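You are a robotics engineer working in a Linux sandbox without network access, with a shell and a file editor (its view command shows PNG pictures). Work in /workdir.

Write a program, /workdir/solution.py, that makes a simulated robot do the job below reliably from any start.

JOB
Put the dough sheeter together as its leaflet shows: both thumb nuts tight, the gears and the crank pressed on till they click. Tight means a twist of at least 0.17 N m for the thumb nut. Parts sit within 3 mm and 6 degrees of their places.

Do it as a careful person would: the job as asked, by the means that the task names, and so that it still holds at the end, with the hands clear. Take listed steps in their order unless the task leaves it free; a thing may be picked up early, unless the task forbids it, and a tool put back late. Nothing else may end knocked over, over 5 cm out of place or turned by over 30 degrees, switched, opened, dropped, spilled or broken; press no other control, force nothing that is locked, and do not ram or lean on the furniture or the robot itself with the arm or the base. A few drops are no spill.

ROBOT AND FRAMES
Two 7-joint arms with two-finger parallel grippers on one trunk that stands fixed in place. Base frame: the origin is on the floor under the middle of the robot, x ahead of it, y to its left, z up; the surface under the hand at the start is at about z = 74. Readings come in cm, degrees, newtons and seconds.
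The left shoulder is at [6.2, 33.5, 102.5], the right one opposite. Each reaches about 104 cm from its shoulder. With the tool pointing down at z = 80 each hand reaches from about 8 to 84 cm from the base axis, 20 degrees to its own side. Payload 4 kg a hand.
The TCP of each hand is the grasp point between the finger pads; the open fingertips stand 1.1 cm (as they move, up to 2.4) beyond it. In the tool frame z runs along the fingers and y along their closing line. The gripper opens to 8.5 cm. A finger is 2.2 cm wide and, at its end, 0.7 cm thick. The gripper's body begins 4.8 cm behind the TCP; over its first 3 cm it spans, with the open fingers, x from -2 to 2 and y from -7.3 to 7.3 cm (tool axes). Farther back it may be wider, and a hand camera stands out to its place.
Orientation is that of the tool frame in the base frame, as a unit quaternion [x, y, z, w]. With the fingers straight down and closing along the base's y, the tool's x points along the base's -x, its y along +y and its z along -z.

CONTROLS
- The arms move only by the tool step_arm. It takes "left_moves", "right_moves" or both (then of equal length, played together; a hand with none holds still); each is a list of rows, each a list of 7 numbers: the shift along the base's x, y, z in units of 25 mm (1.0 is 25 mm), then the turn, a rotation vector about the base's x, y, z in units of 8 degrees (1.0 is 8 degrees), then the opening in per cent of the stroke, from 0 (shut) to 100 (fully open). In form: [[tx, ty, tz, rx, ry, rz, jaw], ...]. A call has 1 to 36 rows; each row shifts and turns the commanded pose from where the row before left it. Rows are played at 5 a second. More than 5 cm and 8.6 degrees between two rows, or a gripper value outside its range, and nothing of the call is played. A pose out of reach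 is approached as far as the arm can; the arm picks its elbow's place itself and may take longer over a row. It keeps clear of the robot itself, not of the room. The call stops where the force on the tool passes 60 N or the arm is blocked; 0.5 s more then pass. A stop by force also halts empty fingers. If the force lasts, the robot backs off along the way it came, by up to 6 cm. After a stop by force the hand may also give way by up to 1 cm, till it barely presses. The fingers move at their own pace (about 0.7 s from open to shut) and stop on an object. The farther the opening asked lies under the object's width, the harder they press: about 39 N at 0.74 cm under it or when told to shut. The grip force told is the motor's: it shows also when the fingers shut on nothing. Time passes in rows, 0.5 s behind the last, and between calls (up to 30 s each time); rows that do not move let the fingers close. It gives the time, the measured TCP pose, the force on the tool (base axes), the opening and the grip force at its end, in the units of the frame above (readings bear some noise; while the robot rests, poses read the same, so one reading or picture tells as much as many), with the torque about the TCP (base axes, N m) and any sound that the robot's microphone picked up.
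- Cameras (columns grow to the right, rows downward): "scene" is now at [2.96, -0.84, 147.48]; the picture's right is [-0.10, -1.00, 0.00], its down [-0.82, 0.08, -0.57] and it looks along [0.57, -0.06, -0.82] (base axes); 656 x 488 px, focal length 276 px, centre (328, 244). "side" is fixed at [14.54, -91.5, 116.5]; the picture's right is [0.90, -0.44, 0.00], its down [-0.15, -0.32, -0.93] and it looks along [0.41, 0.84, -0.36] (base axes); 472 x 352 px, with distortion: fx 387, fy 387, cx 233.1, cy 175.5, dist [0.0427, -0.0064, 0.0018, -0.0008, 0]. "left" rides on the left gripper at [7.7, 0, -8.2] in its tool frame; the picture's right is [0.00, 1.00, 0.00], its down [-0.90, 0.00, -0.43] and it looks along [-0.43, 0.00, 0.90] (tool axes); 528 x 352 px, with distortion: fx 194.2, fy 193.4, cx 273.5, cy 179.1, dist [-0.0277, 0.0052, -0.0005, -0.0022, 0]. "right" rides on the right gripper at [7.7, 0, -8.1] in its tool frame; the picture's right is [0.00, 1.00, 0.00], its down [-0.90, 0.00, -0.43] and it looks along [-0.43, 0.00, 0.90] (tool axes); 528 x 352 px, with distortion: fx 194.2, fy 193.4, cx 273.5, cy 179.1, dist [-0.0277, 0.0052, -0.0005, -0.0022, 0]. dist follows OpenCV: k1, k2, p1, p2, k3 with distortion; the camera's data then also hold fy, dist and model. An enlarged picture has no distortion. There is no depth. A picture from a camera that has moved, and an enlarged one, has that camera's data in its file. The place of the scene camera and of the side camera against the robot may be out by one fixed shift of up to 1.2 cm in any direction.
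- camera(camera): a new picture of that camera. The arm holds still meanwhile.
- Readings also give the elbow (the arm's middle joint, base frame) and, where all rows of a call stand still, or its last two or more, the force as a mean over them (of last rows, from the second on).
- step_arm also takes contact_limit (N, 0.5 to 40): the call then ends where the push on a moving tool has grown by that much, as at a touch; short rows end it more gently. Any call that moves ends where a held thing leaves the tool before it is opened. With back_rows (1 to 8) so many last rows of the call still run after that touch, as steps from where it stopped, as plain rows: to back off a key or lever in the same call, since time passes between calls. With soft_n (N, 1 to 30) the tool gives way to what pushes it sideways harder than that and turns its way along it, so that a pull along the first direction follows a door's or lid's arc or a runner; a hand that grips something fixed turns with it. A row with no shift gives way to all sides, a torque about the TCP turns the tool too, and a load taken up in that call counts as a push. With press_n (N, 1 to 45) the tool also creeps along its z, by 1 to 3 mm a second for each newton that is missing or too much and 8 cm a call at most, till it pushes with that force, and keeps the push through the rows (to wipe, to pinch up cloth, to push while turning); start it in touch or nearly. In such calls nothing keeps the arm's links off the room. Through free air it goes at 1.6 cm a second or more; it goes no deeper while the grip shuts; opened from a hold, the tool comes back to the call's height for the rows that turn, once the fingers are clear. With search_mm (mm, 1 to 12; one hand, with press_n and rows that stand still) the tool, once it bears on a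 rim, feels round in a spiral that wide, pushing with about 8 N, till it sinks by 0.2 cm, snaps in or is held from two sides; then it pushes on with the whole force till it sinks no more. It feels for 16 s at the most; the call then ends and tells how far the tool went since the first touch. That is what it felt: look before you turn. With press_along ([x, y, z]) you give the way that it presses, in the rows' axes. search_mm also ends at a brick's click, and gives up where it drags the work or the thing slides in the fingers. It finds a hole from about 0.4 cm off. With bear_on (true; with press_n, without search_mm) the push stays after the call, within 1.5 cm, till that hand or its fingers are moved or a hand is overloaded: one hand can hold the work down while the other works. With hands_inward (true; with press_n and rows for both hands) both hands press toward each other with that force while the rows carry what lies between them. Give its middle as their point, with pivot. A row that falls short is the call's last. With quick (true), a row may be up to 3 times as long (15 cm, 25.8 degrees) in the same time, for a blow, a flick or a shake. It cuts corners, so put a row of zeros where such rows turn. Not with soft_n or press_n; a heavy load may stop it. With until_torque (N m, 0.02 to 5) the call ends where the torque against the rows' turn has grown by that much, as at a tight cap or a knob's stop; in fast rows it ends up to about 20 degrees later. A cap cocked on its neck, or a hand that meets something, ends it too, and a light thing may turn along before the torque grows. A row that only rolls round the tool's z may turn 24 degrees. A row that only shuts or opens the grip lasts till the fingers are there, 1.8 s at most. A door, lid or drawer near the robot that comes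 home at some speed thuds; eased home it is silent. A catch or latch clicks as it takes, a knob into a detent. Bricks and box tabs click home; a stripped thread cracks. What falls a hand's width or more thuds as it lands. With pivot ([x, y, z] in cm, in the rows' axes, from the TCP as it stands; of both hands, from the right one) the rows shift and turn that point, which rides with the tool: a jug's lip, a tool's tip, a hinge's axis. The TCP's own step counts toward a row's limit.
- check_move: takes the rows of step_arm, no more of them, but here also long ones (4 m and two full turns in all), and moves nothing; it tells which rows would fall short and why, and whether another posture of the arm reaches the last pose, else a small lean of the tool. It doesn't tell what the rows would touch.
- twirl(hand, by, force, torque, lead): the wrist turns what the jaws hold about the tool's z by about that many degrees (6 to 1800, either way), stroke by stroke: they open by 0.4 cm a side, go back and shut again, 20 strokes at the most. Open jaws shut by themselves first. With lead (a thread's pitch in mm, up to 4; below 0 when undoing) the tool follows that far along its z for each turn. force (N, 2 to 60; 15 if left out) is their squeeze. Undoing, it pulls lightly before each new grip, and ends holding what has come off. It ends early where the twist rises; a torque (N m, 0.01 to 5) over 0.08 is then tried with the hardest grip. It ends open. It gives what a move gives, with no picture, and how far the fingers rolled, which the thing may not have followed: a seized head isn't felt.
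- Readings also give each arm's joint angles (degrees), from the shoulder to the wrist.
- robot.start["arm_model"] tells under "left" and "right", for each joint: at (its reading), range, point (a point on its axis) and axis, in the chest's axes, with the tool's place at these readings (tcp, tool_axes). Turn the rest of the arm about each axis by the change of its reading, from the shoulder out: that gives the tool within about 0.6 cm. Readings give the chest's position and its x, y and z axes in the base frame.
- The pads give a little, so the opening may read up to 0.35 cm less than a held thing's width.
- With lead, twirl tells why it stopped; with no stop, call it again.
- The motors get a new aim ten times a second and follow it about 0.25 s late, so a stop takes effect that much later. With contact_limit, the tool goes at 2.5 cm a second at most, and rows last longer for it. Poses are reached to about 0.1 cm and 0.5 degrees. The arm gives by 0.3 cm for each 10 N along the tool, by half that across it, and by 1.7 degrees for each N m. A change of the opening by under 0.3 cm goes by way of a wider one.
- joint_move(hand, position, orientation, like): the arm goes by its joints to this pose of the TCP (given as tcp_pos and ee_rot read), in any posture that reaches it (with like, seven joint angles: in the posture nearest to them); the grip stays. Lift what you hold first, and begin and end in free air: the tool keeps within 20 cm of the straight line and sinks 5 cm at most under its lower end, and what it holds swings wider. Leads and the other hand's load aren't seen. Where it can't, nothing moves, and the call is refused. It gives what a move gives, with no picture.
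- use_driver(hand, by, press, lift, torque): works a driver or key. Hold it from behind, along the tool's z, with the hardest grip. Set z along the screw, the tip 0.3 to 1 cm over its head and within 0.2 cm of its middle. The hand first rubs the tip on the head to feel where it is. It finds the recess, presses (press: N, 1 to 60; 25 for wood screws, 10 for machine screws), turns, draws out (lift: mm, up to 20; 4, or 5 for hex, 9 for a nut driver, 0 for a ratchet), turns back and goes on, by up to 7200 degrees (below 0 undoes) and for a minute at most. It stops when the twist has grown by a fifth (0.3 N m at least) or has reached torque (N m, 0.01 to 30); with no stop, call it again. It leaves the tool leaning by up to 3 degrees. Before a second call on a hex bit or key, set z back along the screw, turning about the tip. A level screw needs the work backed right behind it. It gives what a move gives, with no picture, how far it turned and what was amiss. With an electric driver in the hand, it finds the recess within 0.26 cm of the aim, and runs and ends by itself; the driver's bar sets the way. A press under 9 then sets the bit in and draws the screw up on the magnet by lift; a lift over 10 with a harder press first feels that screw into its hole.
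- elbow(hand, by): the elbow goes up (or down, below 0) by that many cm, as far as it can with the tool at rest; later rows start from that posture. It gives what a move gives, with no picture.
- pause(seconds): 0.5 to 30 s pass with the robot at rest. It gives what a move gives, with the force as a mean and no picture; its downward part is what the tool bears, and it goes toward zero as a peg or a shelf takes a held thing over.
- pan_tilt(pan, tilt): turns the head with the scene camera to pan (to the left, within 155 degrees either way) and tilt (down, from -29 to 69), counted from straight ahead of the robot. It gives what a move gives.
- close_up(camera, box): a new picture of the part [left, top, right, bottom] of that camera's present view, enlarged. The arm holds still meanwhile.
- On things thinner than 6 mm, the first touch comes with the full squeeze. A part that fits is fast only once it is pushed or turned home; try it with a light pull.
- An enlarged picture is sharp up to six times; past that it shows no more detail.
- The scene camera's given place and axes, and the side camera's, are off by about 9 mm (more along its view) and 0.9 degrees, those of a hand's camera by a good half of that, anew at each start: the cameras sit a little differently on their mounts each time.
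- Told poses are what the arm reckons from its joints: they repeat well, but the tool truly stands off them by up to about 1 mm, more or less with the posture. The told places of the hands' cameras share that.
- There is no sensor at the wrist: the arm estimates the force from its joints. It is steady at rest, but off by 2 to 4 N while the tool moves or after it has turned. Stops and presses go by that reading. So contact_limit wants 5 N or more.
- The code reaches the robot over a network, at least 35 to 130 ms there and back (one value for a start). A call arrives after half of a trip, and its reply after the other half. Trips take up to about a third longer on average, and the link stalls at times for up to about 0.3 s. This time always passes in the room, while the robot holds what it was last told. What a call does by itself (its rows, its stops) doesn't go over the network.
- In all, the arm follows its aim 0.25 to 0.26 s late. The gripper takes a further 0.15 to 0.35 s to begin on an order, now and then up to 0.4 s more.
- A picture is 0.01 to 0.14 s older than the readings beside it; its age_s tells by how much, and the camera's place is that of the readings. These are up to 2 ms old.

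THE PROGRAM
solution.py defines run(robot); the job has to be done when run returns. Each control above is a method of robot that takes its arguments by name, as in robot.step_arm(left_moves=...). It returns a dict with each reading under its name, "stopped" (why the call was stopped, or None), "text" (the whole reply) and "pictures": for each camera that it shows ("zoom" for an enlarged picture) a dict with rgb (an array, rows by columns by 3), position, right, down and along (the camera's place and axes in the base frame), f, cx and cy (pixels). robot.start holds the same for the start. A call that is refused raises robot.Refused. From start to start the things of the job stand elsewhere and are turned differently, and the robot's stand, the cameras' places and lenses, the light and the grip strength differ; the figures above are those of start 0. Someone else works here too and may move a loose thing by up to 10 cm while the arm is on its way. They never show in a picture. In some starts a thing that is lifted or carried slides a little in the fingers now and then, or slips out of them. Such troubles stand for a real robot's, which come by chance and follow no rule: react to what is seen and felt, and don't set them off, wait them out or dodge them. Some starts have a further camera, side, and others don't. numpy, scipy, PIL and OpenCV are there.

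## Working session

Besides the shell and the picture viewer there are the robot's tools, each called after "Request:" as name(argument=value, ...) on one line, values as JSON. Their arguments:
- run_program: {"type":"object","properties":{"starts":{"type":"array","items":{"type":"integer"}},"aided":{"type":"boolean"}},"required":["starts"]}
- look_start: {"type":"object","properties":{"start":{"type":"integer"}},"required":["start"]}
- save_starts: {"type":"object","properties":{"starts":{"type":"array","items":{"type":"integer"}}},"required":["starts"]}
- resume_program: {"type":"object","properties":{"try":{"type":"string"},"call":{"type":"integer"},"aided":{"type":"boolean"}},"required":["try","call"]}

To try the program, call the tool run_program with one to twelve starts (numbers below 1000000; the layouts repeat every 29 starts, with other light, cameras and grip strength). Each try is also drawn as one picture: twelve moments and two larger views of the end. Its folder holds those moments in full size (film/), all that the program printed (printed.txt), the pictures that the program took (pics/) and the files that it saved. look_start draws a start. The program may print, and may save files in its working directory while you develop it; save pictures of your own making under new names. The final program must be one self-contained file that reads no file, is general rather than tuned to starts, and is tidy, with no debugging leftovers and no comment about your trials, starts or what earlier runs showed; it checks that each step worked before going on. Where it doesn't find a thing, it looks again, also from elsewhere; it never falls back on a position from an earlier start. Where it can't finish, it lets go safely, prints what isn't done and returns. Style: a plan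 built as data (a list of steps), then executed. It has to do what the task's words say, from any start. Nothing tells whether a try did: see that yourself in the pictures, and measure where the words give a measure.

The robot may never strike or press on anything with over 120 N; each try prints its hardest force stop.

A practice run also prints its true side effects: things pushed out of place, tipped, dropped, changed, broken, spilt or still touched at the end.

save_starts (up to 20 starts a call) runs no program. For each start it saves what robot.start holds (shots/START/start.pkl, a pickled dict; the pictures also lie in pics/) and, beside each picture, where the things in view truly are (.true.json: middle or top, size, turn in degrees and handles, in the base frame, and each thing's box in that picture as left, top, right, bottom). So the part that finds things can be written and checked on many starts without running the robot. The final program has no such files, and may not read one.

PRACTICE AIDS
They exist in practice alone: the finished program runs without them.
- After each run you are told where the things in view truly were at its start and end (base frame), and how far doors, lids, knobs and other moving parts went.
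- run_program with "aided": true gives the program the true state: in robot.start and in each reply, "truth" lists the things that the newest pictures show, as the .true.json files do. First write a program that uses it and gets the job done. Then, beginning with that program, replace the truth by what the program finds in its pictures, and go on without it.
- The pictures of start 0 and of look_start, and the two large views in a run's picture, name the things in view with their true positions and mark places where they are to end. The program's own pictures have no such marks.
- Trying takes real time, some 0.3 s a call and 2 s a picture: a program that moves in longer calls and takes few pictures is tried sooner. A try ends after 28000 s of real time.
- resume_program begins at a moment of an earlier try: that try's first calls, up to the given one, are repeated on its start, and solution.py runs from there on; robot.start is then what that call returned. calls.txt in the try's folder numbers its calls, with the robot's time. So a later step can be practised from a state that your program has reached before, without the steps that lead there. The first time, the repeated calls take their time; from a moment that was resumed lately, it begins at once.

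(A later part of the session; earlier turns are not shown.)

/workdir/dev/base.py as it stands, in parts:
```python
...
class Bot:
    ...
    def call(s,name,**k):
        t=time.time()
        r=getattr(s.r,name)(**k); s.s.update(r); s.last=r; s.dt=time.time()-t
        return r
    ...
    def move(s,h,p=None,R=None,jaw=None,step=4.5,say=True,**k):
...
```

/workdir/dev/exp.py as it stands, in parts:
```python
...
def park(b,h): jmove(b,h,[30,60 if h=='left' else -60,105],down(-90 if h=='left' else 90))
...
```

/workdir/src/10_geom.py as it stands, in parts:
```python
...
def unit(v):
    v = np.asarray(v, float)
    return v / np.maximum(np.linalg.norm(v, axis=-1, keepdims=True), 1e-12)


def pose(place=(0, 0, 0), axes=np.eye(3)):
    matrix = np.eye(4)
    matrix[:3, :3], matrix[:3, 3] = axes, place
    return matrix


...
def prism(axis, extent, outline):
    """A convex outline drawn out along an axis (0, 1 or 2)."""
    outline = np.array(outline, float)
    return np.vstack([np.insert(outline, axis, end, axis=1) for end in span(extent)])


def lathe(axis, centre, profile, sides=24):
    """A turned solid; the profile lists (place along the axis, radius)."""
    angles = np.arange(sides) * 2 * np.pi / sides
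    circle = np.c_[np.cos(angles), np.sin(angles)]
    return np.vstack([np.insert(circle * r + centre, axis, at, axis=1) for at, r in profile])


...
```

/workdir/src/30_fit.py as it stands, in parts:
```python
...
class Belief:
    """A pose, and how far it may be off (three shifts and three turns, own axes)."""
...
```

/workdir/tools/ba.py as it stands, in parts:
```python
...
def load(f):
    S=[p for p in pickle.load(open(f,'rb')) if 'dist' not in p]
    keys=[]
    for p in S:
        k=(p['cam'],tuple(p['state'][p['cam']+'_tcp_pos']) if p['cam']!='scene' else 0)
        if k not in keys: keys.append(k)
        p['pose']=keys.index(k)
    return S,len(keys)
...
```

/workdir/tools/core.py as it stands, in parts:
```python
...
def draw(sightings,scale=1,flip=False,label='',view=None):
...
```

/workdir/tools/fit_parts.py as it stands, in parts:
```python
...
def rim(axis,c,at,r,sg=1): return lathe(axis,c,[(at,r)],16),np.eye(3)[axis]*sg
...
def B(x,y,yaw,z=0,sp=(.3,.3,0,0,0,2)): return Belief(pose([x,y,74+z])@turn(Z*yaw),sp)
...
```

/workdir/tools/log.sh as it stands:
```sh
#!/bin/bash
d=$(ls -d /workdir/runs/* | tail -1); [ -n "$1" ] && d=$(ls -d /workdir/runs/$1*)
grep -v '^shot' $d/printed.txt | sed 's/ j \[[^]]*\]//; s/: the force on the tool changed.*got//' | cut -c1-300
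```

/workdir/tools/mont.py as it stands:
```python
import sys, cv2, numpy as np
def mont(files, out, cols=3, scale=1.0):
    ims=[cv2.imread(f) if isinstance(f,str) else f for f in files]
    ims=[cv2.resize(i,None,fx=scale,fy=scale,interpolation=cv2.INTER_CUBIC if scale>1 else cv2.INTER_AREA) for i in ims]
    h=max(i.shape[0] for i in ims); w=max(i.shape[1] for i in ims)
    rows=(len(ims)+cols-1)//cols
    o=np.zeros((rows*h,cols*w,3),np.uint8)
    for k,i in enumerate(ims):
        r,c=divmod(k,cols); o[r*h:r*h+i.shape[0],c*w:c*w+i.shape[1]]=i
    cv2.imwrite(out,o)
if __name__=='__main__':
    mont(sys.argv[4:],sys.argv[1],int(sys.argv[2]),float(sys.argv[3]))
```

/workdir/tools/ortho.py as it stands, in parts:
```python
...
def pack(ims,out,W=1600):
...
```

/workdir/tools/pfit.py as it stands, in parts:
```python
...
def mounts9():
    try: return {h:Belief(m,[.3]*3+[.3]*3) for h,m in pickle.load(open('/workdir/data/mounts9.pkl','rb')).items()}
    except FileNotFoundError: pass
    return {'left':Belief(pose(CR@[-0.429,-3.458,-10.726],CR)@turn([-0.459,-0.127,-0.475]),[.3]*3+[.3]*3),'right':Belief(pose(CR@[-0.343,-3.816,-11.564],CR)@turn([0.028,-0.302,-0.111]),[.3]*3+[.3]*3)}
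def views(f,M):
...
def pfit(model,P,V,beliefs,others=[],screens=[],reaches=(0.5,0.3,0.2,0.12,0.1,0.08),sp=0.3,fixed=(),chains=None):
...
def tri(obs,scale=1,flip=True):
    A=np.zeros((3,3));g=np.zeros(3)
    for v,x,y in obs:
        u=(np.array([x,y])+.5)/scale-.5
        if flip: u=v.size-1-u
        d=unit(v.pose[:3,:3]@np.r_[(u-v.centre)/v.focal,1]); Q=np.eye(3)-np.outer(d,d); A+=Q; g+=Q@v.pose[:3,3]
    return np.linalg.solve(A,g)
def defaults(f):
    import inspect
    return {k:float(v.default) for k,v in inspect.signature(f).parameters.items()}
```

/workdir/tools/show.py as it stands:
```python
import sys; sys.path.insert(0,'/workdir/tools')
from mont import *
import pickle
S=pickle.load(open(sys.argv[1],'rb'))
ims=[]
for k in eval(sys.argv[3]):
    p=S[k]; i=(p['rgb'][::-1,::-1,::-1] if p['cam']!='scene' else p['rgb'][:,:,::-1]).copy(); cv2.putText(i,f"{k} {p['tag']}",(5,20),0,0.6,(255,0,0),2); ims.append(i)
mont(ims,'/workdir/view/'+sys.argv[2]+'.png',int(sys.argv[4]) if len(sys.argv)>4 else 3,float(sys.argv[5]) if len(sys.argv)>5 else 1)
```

Request:
resume_program(try="010_start9", call=211, aided=true)

```text
start 9: the program ran to its end; ended at 910 s after 52 calls; force stops 0; side effects: none; picture: runs/014_start9/film.png
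truly, at the start (base frame, cm): sheeter frame middle [44.0, 2.8, 82.9], turned -99.0 degrees; roller scraper middle [47.1, 40.8, 75.8], turned -5.0 degrees; steel roller middle [47.5, 20.5, 76.5], turned -90.0 degrees; blue roller middle [46.3, 27.5, 76.5], turned -90.0 degrees; bearing block middle [28.5, -11.6, 75.8], turned -35.0 degrees; bearing cap middle [28.2, -3.7, 76.2], turned 15.0 degrees; feed shelf middle [42.4, -26.9, 75.0], turned -14.0 degrees; bearing block middle [25.6, -23.7, 75.8], turned 98.0 degrees; bearing cap middle [26.4, 6.3, 76.2], turned 25.0 degrees; feed shelf middle [34.9, -40.7, 75.0], turned 154.0 degrees; tie bar middle [37.4, 34.1, 75.1], turned -172.0 degrees; gear guard middle [58.3, -45.8, 80.2], turned -128.0 degrees; thumb nut middle [36.1, -14.3, 74.9], turned -25.0 degrees; thumb nut middle [45.2, -18.3, 74.9], turned -163.0 degrees; brass gear middle [56.6, -17.6, 76.5], turned -180.0 degrees; black gear middle [56.6, -22.4, 76.5], turned -180.0 degrees
truly, at the end (base frame, cm): sheeter frame middle [44.0, 2.8, 82.9], turned -99.0 degrees; steel roller middle [43.9, 2.0, 81.2], turned 171.0 degrees; blue roller middle [44.0, 3.2, 85.5], turned 171.0 degrees; bearing block middle [45.7, 13.7, 84.0], turned -99.0 degrees; bearing cap middle [42.7, -5.7, 88.5], turned -99.0 degrees; feed shelf middle [50.2, 3.1, 83.6], turned -99.0 degrees; bearing block middle [42.6, -5.6, 84.0], turned 81.0 degrees; bearing cap middle [45.7, 13.7, 88.5], turned -99.0 degrees; feed shelf middle [38.1, 4.9, 84.2], turned 82.0 degrees; tie bar middle [46.8, 3.6, 90.4], turned 81.0 degrees; gear guard middle [42.2, -7.9, 84.2], turned -99.0 degrees; thumb nut middle [45.3, -6.1, 91.0], turned -32.0 degrees; thumb nut middle [48.4, 13.2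, 91.0], turned -167.0 degrees; brass gear middle [56.6, -17.6, 76.5], turned -180.0 degrees; black gear middle [56.6, -22.4, 76.5], turned -180.0 degrees; crank handle middle [41.7, -11.9, 78.7], turned -9.0 degrees
4 40.8 [-0.9, -1.6, -0.7] [0.12, 0.0, 0.13] [56.85, -38.92, 76.76] None None
move right [ 56.83 -38.96 100.03] err [ 0.003 -0.031  0.03 ] [ 0.333 -0.141 -0.179] F [-0.8, 1.2, -1.8] w 1.94 j [-6.7, 29.5, 0.5, 75.5, -0.6, 74.9, -75.7]  t 892.0 dt 2.3
shot 9 right held 194.2 (352, 528, 3) dt 0.8
shot 10 right  378.5 (354, 528, 3) dt 0.6
jmove right [ 0.03   0.007 -0.044] [  22.02    20.021    0.      92.699    0.006   67.28  -121.255] [22.4, 20.2, 0.6, 92.5, -0.4, 67.5, -120.8] None 895.2 dt 3.7
move right [ 46.14 -16.56  82.95] err [-0.06   0.037  0.016] [-0.161  0.013 -0.005] F [-0.3, 0.9, -0.6] w 1.94 j [22.0, 33.0, -0.3, 106.4, 0.4, 40.7, -121.6]  t 896.6 dt 2.0
shot 11 right  281.5 (354, 528, 3) dt 0.7
   TRUE crank handle [43.9, -15.0, 81.1] [18.793  2.774  7.1  ] -9.0 90 [79.9, 82.3] {}
move right [ 46.43 -15.46  82.95] err [ 0.005 -0.245  0.016] [-0.236  0.1    0.231] F [-1.0, -5.0, 1.2] w 1.94 j [23.3, 33.8, -0.1, 104.8, 0.3, 41.7, -122.6]  t 898.4 dt 2.7
[14.87   0.027  7.204] {'stopped': None}
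move right [ 46.49 -15.38  82.92] err [ 0.001 -0.56  -0.014] [-0.323  0.026  0.48 ] F [-0.6, -12.3, 1.9] w 2.02 j [23.5, 33.9, 0.0, 104.7, 0.4, 41.7, -122.6]  t 899.6 dt 3.3
[14.807  0.059  7.161] {'stopped': None}
move right [ 46.63 -15.04  82.82] err [ 0.093 -0.516 -0.114] [-0.472  0.201  0.231] F [1.6, -20.9, 0.2] w 2.12 j [24.2, 34.3, 0.3, 104.0, 0.4, 42.1, -123.3]  t 900.8 dt 2.6
[14.431  0.155  7.063] {'stopped': None}
move right [ 46.39 -13.28  82.88] err [-0.179  1.046 -0.054] [ 0.472 -0.201 -0.577] F [-1.3, -3.7, -2.5] w 2.02 j [25.6, 34.3, 0.0, 103.8, -0.5, 41.5, -125.0]  t 901.9 dt 2.2
[12.628 -0.301  7.17 ] {'stopped': None, 'heard': 'snap'}
shot 12 right  281.5 (354, 528, 3) dt 0.7
   TRUE sheeter frame [44.0, 2.8, 82.9] [1.208 0.014 8.9  ] -99.0 0 [74.0, 91.8] {}
   TRUE crank handle [44.1, -12.3, 81.2] [16.096  2.538  7.2  ] -9.0 90 [80.1, 82.3] {}
shot 13 scene  1276.9 (488, 656, 3) dt 1.0
 grip 4 4.03 0.2 [-0.4, 0.6, -1.3] [0.02, -0.05, -0.09] [46.37, -13.31, 82.9] None None
   TRUE crank handle [41.7, -11.9, 78.7] [16.087  0.104  4.7  ] -9.0 90 [75.2, 82.2] {}
move right [ 46.48 -15.3   97.96] err [0.12  0.309 0.226] [ 1.079 -0.738 -0.664] F [1.6, 1.2, -0.5] w 4.03 j [23.8, 20.7, 1.2, 93.5, -1.3, 64.6, -122.0]  t 905.9 dt 1.5
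   TRUE crank handle [41.7, -11.9, 78.7] [16.087  0.104  4.7  ] -9.0 90 [75.2, 82.2] {}
   TRUE crank handle [41.7, -11.9, 78.7] [16.087  0.104  4.7  ] -9.0 90 [75.2, 82.2] {}
shot 14 scene  1276.9 (488, 656, 3) dt 1.0
```

```bash
cd /workdir; d=$(ls -d runs/* | tail -1); tools/log.sh | grep -v jmove | sed 's/err.*F \[/F [/' | cut -c1-200; python3 tools/show.py $d/shots.pkl a "range(4,len(S))" 3 0.8
```

```text
move right [ 58.   -46.05  86.9 ] F [-0.7, -0.5, 0.3] w 4.64  t 820.0 dt 1.2
 grip 0 2.99 41.2 [-0.9, -1.3, 0.4] [-0.1, -0.27, 0.1] [58.0, -46.07, 86.94] None None
move right [ 58.03 -46.02 105.06] F [-1.6, -0.8, -1.6] w 2.99  t 824.3 dt 1.8
move right [42.12 -8.21 95.83] F [-1.4, -1.5, -1.3] w 2.99  t 829.4 dt 2.8
move right [42.18 -8.19 91.86] F [0.6, 0.4, 1.6] w 2.99 stopped in row 17 (right hand) t 833.5 dt 5.5
  seat [11.911 -0.02   4.887] want [11.98  0.    3.9 ] None
 grip 4 3.96 0.1 [0.8, 0.5, 0.5] [0.01, 0.11, 0.07] [42.18, -8.18, 91.86] None None
move right [ 56.87 -38.95  76.75] F [-0.3, -0.8, -0.1] w 3.74  t 887.6 dt 1.2
 grip 0 1.94 40.8 [-0.9, -1.6, -0.7] [0.12, 0.0, 0.13] [56.85, -38.92, 76.76] None None
move right [ 56.83 -38.96 100.03] F [-0.8, 1.2, -1.8] w 1.94  t 892.0 dt 2.3
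move right [ 46.14 -16.56  82.95] F [-0.3, 0.9, -0.6] w 1.94  t 896.6 dt 2.0
   TRUE crank handle [43.9, -15.0, 81.1] [18.793  2.774  7.1  ] -9.0 90 [79.9, 82.3] {}
move right [ 46.43 -15.46  82.95] F [-1.0, -5.0, 1.2] w 1.94  t 898.4 dt 2.7
[14.87   0.027  7.204] {'stopped': None}
move right [ 46.49 -15.38  82.92] F [-0.6, -12.3, 1.9] w 2.02  t 899.6 dt 3.3
[14.807  0.059  7.161] {'stopped': None}
move right [ 46.63 -15.04  82.82] F [1.6, -20.9, 0.2] w 2.12  t 900.8 dt 2.6
[14.431  0.155  7.063] {'stopped': None}
move right [ 46.39 -13.28  82.88] F [-1.3, -3.7, -2.5] w 2.02  t 901.9 dt 2.2
[12.628 -0.301  7.17 ] {'stopped': None, 'heard': 'snap'}
   TRUE sheeter frame [44.0, 2.8, 82.9] [1.208 0.014 8.9  ] -99.0 0 [74.0, 91.8] {}
   TRUE crank handle [44.1, -12.3, 81.2] [16.096  2.538  7.2  ] -9.0 90 [80.1, 82.3] {}
 grip 4 4.03 0.2 [-0.4, 0.6, -1.3] [0.02, -0.05, -0.09] [46.37, -13.31, 82.9] None None
   TRUE crank handle [41.7, -11.9, 78.7] [16.087  0.104  4.7  ] -9.0 90 [75.2, 82.2] {}
move right [ 46.48 -15.3   97.96] F [1.6, 1.2, -0.5] w 4.03  t 905.9 dt 1.5
   TRUE crank handle [41.7, -11.9, 78.7] [16.087  0.104  4.7  ] -9.0 90 [75.2, 82.2] {}
   TRUE crank handle [41.7, -11.9, 78.7] [16.087  0.104  4.7  ] -9.0 90 [75.2, 82.2] {}
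```

View /workdir/view/a.png

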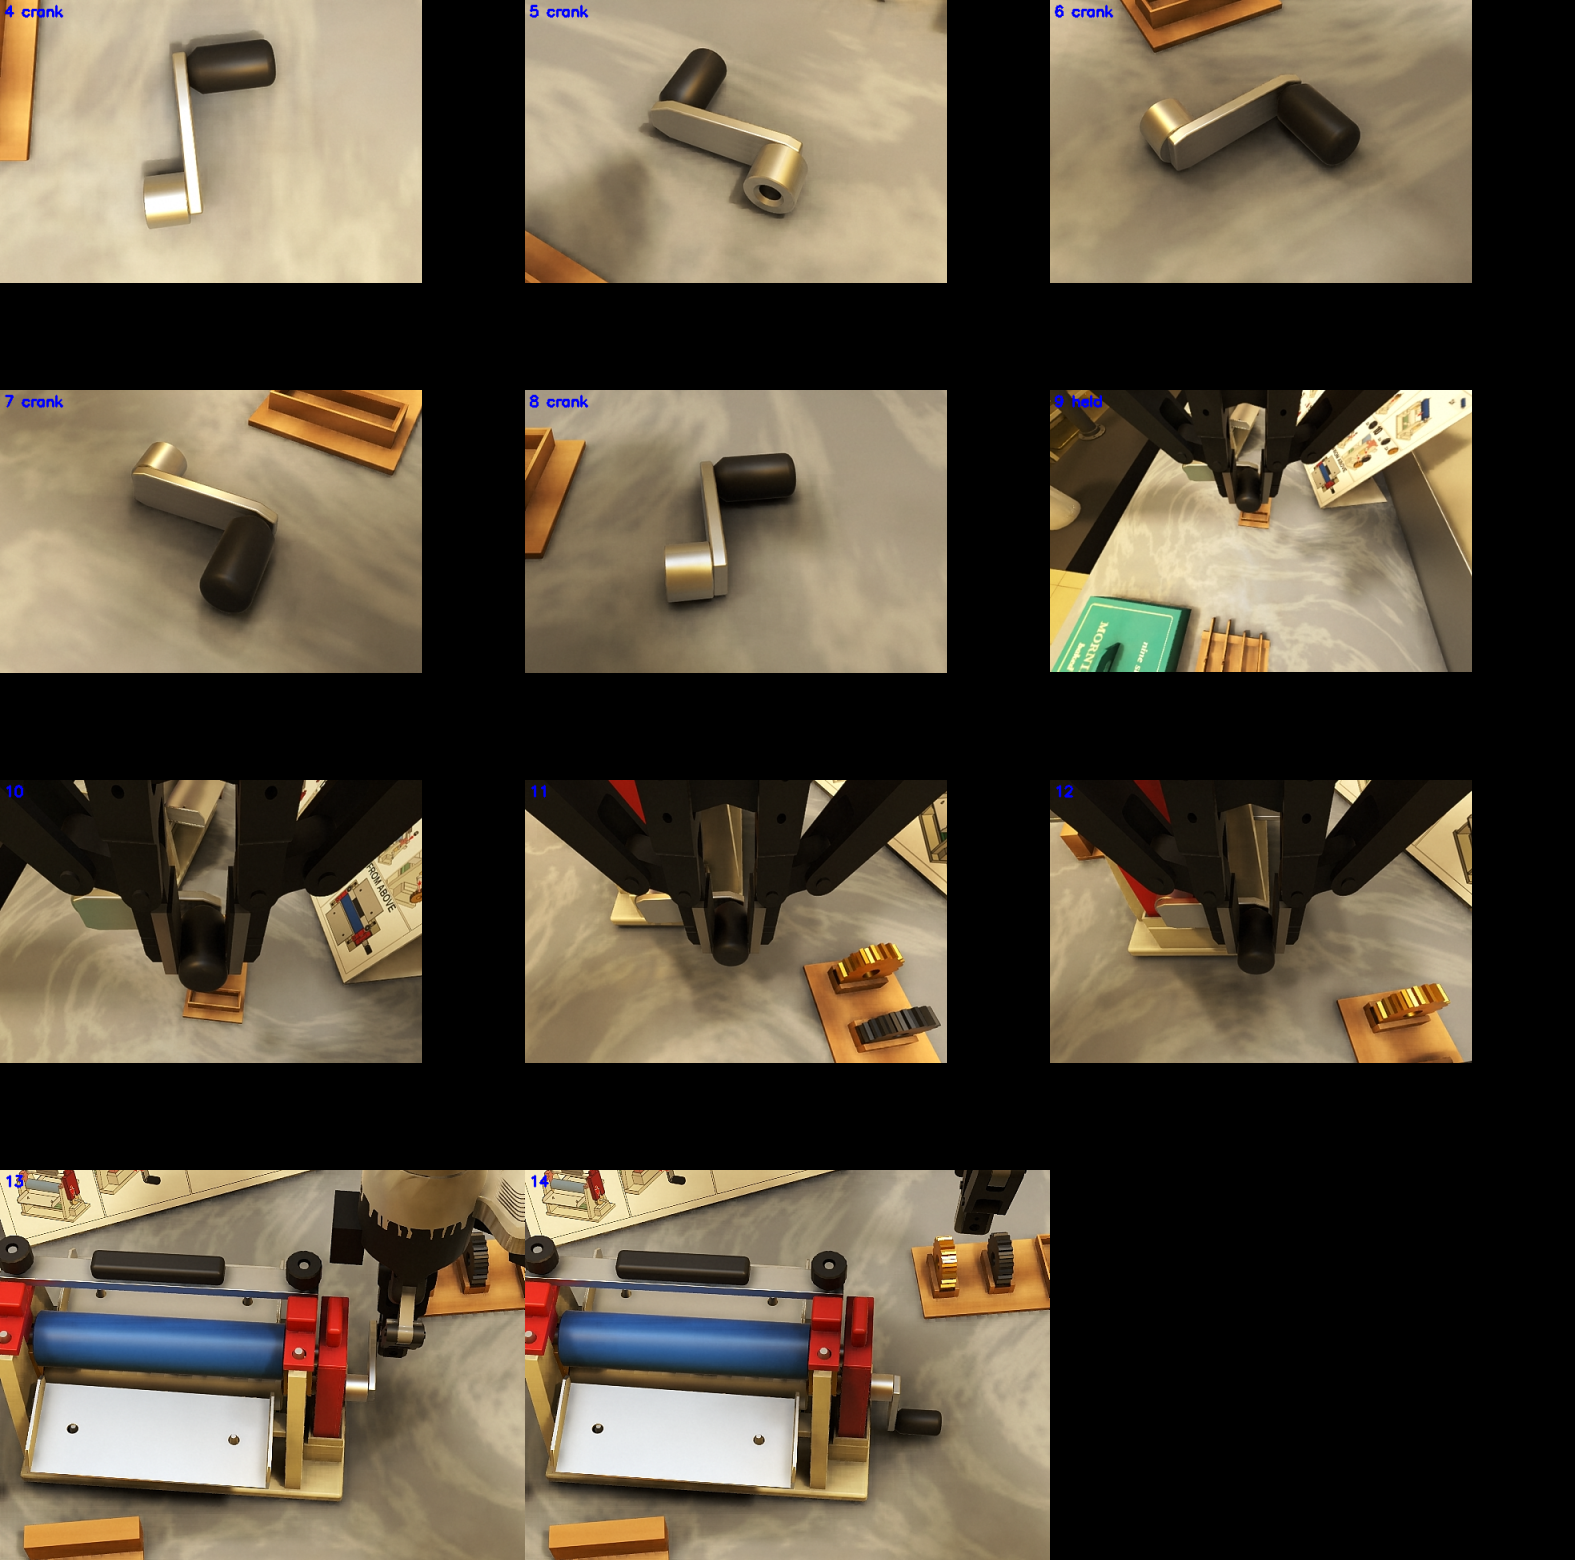

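```bash
cd /workdir && cat > tools/fit_more.py <<'EOF'
from fit_parts import *
def crank(hr=1,hl=1.65,a1=2.1,aw=.9,y0=-.8,y0b=-.3,aw0=.6,y1=5.6,y1b=4.9,aw1=.45,ar=5.0,kr=1.0,kl=5.6,c=.4,k0=.6,kc=.4,br=.58):
    return dict(solids=[lathe(0,(0,0),[(0,hr),(hl,hr)]),prism(0,(hl,a1),[(y,s*w) for y,w in [(y0,aw0),(y0b,aw),(y1b,aw),(y1,aw1)] for s in (1,-1)]),lathe(0,(ar,0),[(a1,k0),(a1+kc,kr),(kl-c,kr),(kl-.3*c,kr-.3*c),(kl,kr-c)])],rims=[rim(0,(0,0),0,br,-1)],spacing=.2)
def leaflet(w=20,L=28,t=.3):
    return dict(solids=[box((0,t),w,(0,L))],spacing=.6)
M=mounts9(); V,C=views('/workdir/runs/014_start9/shots.pkl',M)
W=V[4:9]
P,S=pfit(crank,defaults(crank),W,[B(51.07,-35.62,-82.85,1,(.3,.3,0,0,0,2))],list({v.carrier for v in W}),[],reaches=(.3,.25,.2,.12,.08,.06),sp=.2)
ims=[draw([s],1,True) for s in S]
raw=pickle.load(open('/workdir/runs/007_start9/shots.pkl','rb'))
V,C=views('/workdir/runs/007_start9/shots.pkl',M)
print([v is not None for v in V])
cs={15:[(89,31),(331,30),(348,204),(84,221)],19:[(695-525,432-390),(898-525,456-390),(851-525,664-390),(655-525,554-390)],21:[(29,843-780),(271,791-780),(304,925-780),(111,1050-780)]}
Q=np.array([tri([(V[k],*cs[k][i]) for k in cs],0.8) for i in range(4)]); print(Q,[np.linalg.norm(Q[i]-Q[i-1]) for i in range(4)])
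y=unit(Q[0]+Q[3]-Q[1]-Q[2]); z=unit(Q[0]+Q[1]-Q[2]-Q[3]); R=Rotation.from_matrix(np.c_[np.cross(y,z),y,z]).as_matrix()
W=[V[k] for k in (15,19,20,21)]
P,S=pfit(leaflet,dict(w=np.linalg.norm(Q[0]-Q[1])/2,L=np.linalg.norm(Q[1]-Q[2]),t=.3),W,[Belief(pose((Q[2]+Q[3])/2,R),[1,1,1,2,2,2])],[],[],reaches=(1,.6,.3,.2),sp=1)
ims+=[draw([s],1,True) for s in S]
pack(ims,'a')
EOF
cd tools && python3 fit_more.py
```

```text
crank hr=1.001, hl=1.671, a1=2.134, aw=0.921, y0=-0.569, y0b=-0.169?, aw0=0.757?, y1=5.770, y1b=4.847?, aw1=0.498?, ar=5.001, kr=0.996, kl=5.757, c=0.373?, k0=0.576?, kc=0.523?, br=0.597
  pose [ 51.093 -35.601  75.   ] [-83.078   0.      0.   ]
  share 0.6677045858095509
[True, True, True, True, True, True, True, True, True, True, True, True, True, True, True, True, True, True, True, True, True, True, False, False, False, False]
[[ 77.255  21.391 100.503]
 [ 87.541 -19.248 100.347]
 [ 73.31  -22.967  74.419]
 [ 63.167  17.979  73.998]] [np.float64(30.209768790007622), np.float64(41.92048627057455), np.float64(29.809930789008387), np.float64(42.18581789686952)]
leaflet w=21.005, L=30.015, t=0.072?
  pose [68.045 -2.611 74.528] [14.426 29.975 -0.031]
  share 0.7590600220431908
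```

View /workdir/view/a.png

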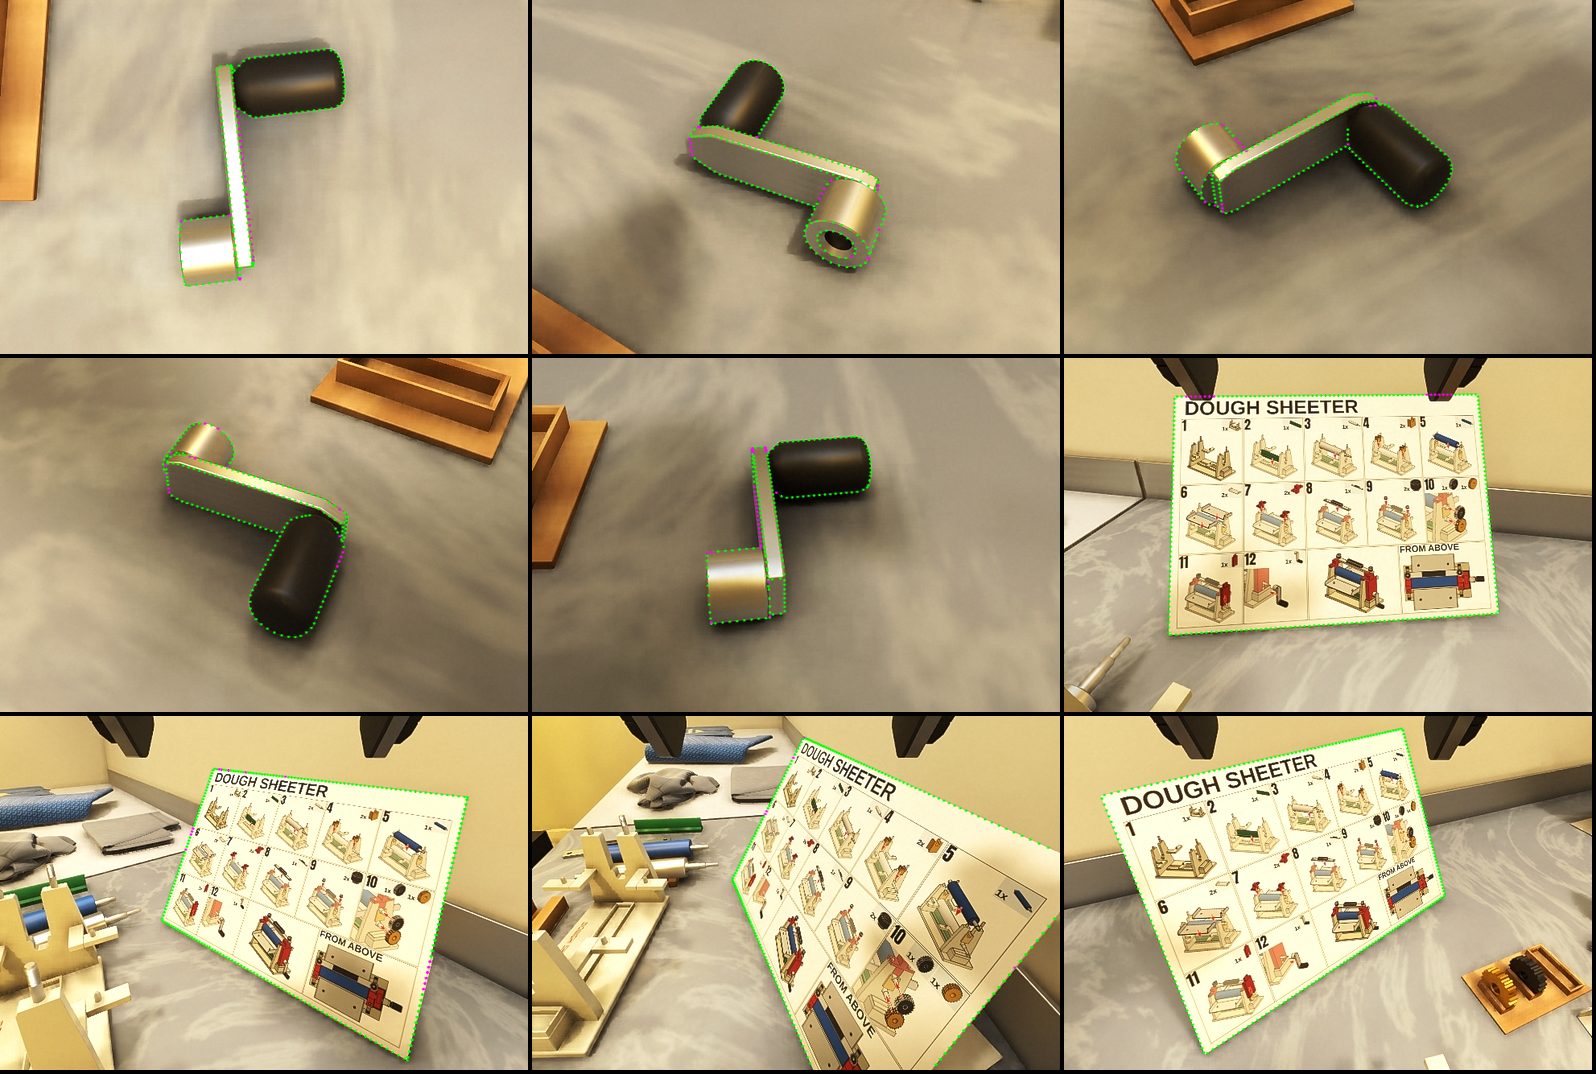

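```bash
cd /workdir && cat dev/base.py dev/exp.py > solution.py; cat >> solution.py <<'EOF'
def run(robot):
    b=Bot(robot); t=time.time()
    for h in ('left','right'):
        p,R=b.pose(h); b.move(h,[p[0],p[1],112],say=False)
    park(b,'left'); park(b,'right')
    b.call('pan_tilt',pan=0,tilt=50)
    p=b.call('camera',camera='scene')['pictures']['scene']; H,W=p['rgb'].shape[:2]
    out=[dict(p)]
    for j in range(3):
        for i in range(4):
            out.append(dict(b.call('close_up',camera='scene',box=[i*W/4,j*H/4+20,(i+1)*W/4,(j+1)*H/4+20])['pictures']['zoom']))
    pickle.dump(out,open('survey.pkl','wb'))
    print(t,time.time())
EOF
```

```text
(no output)
```

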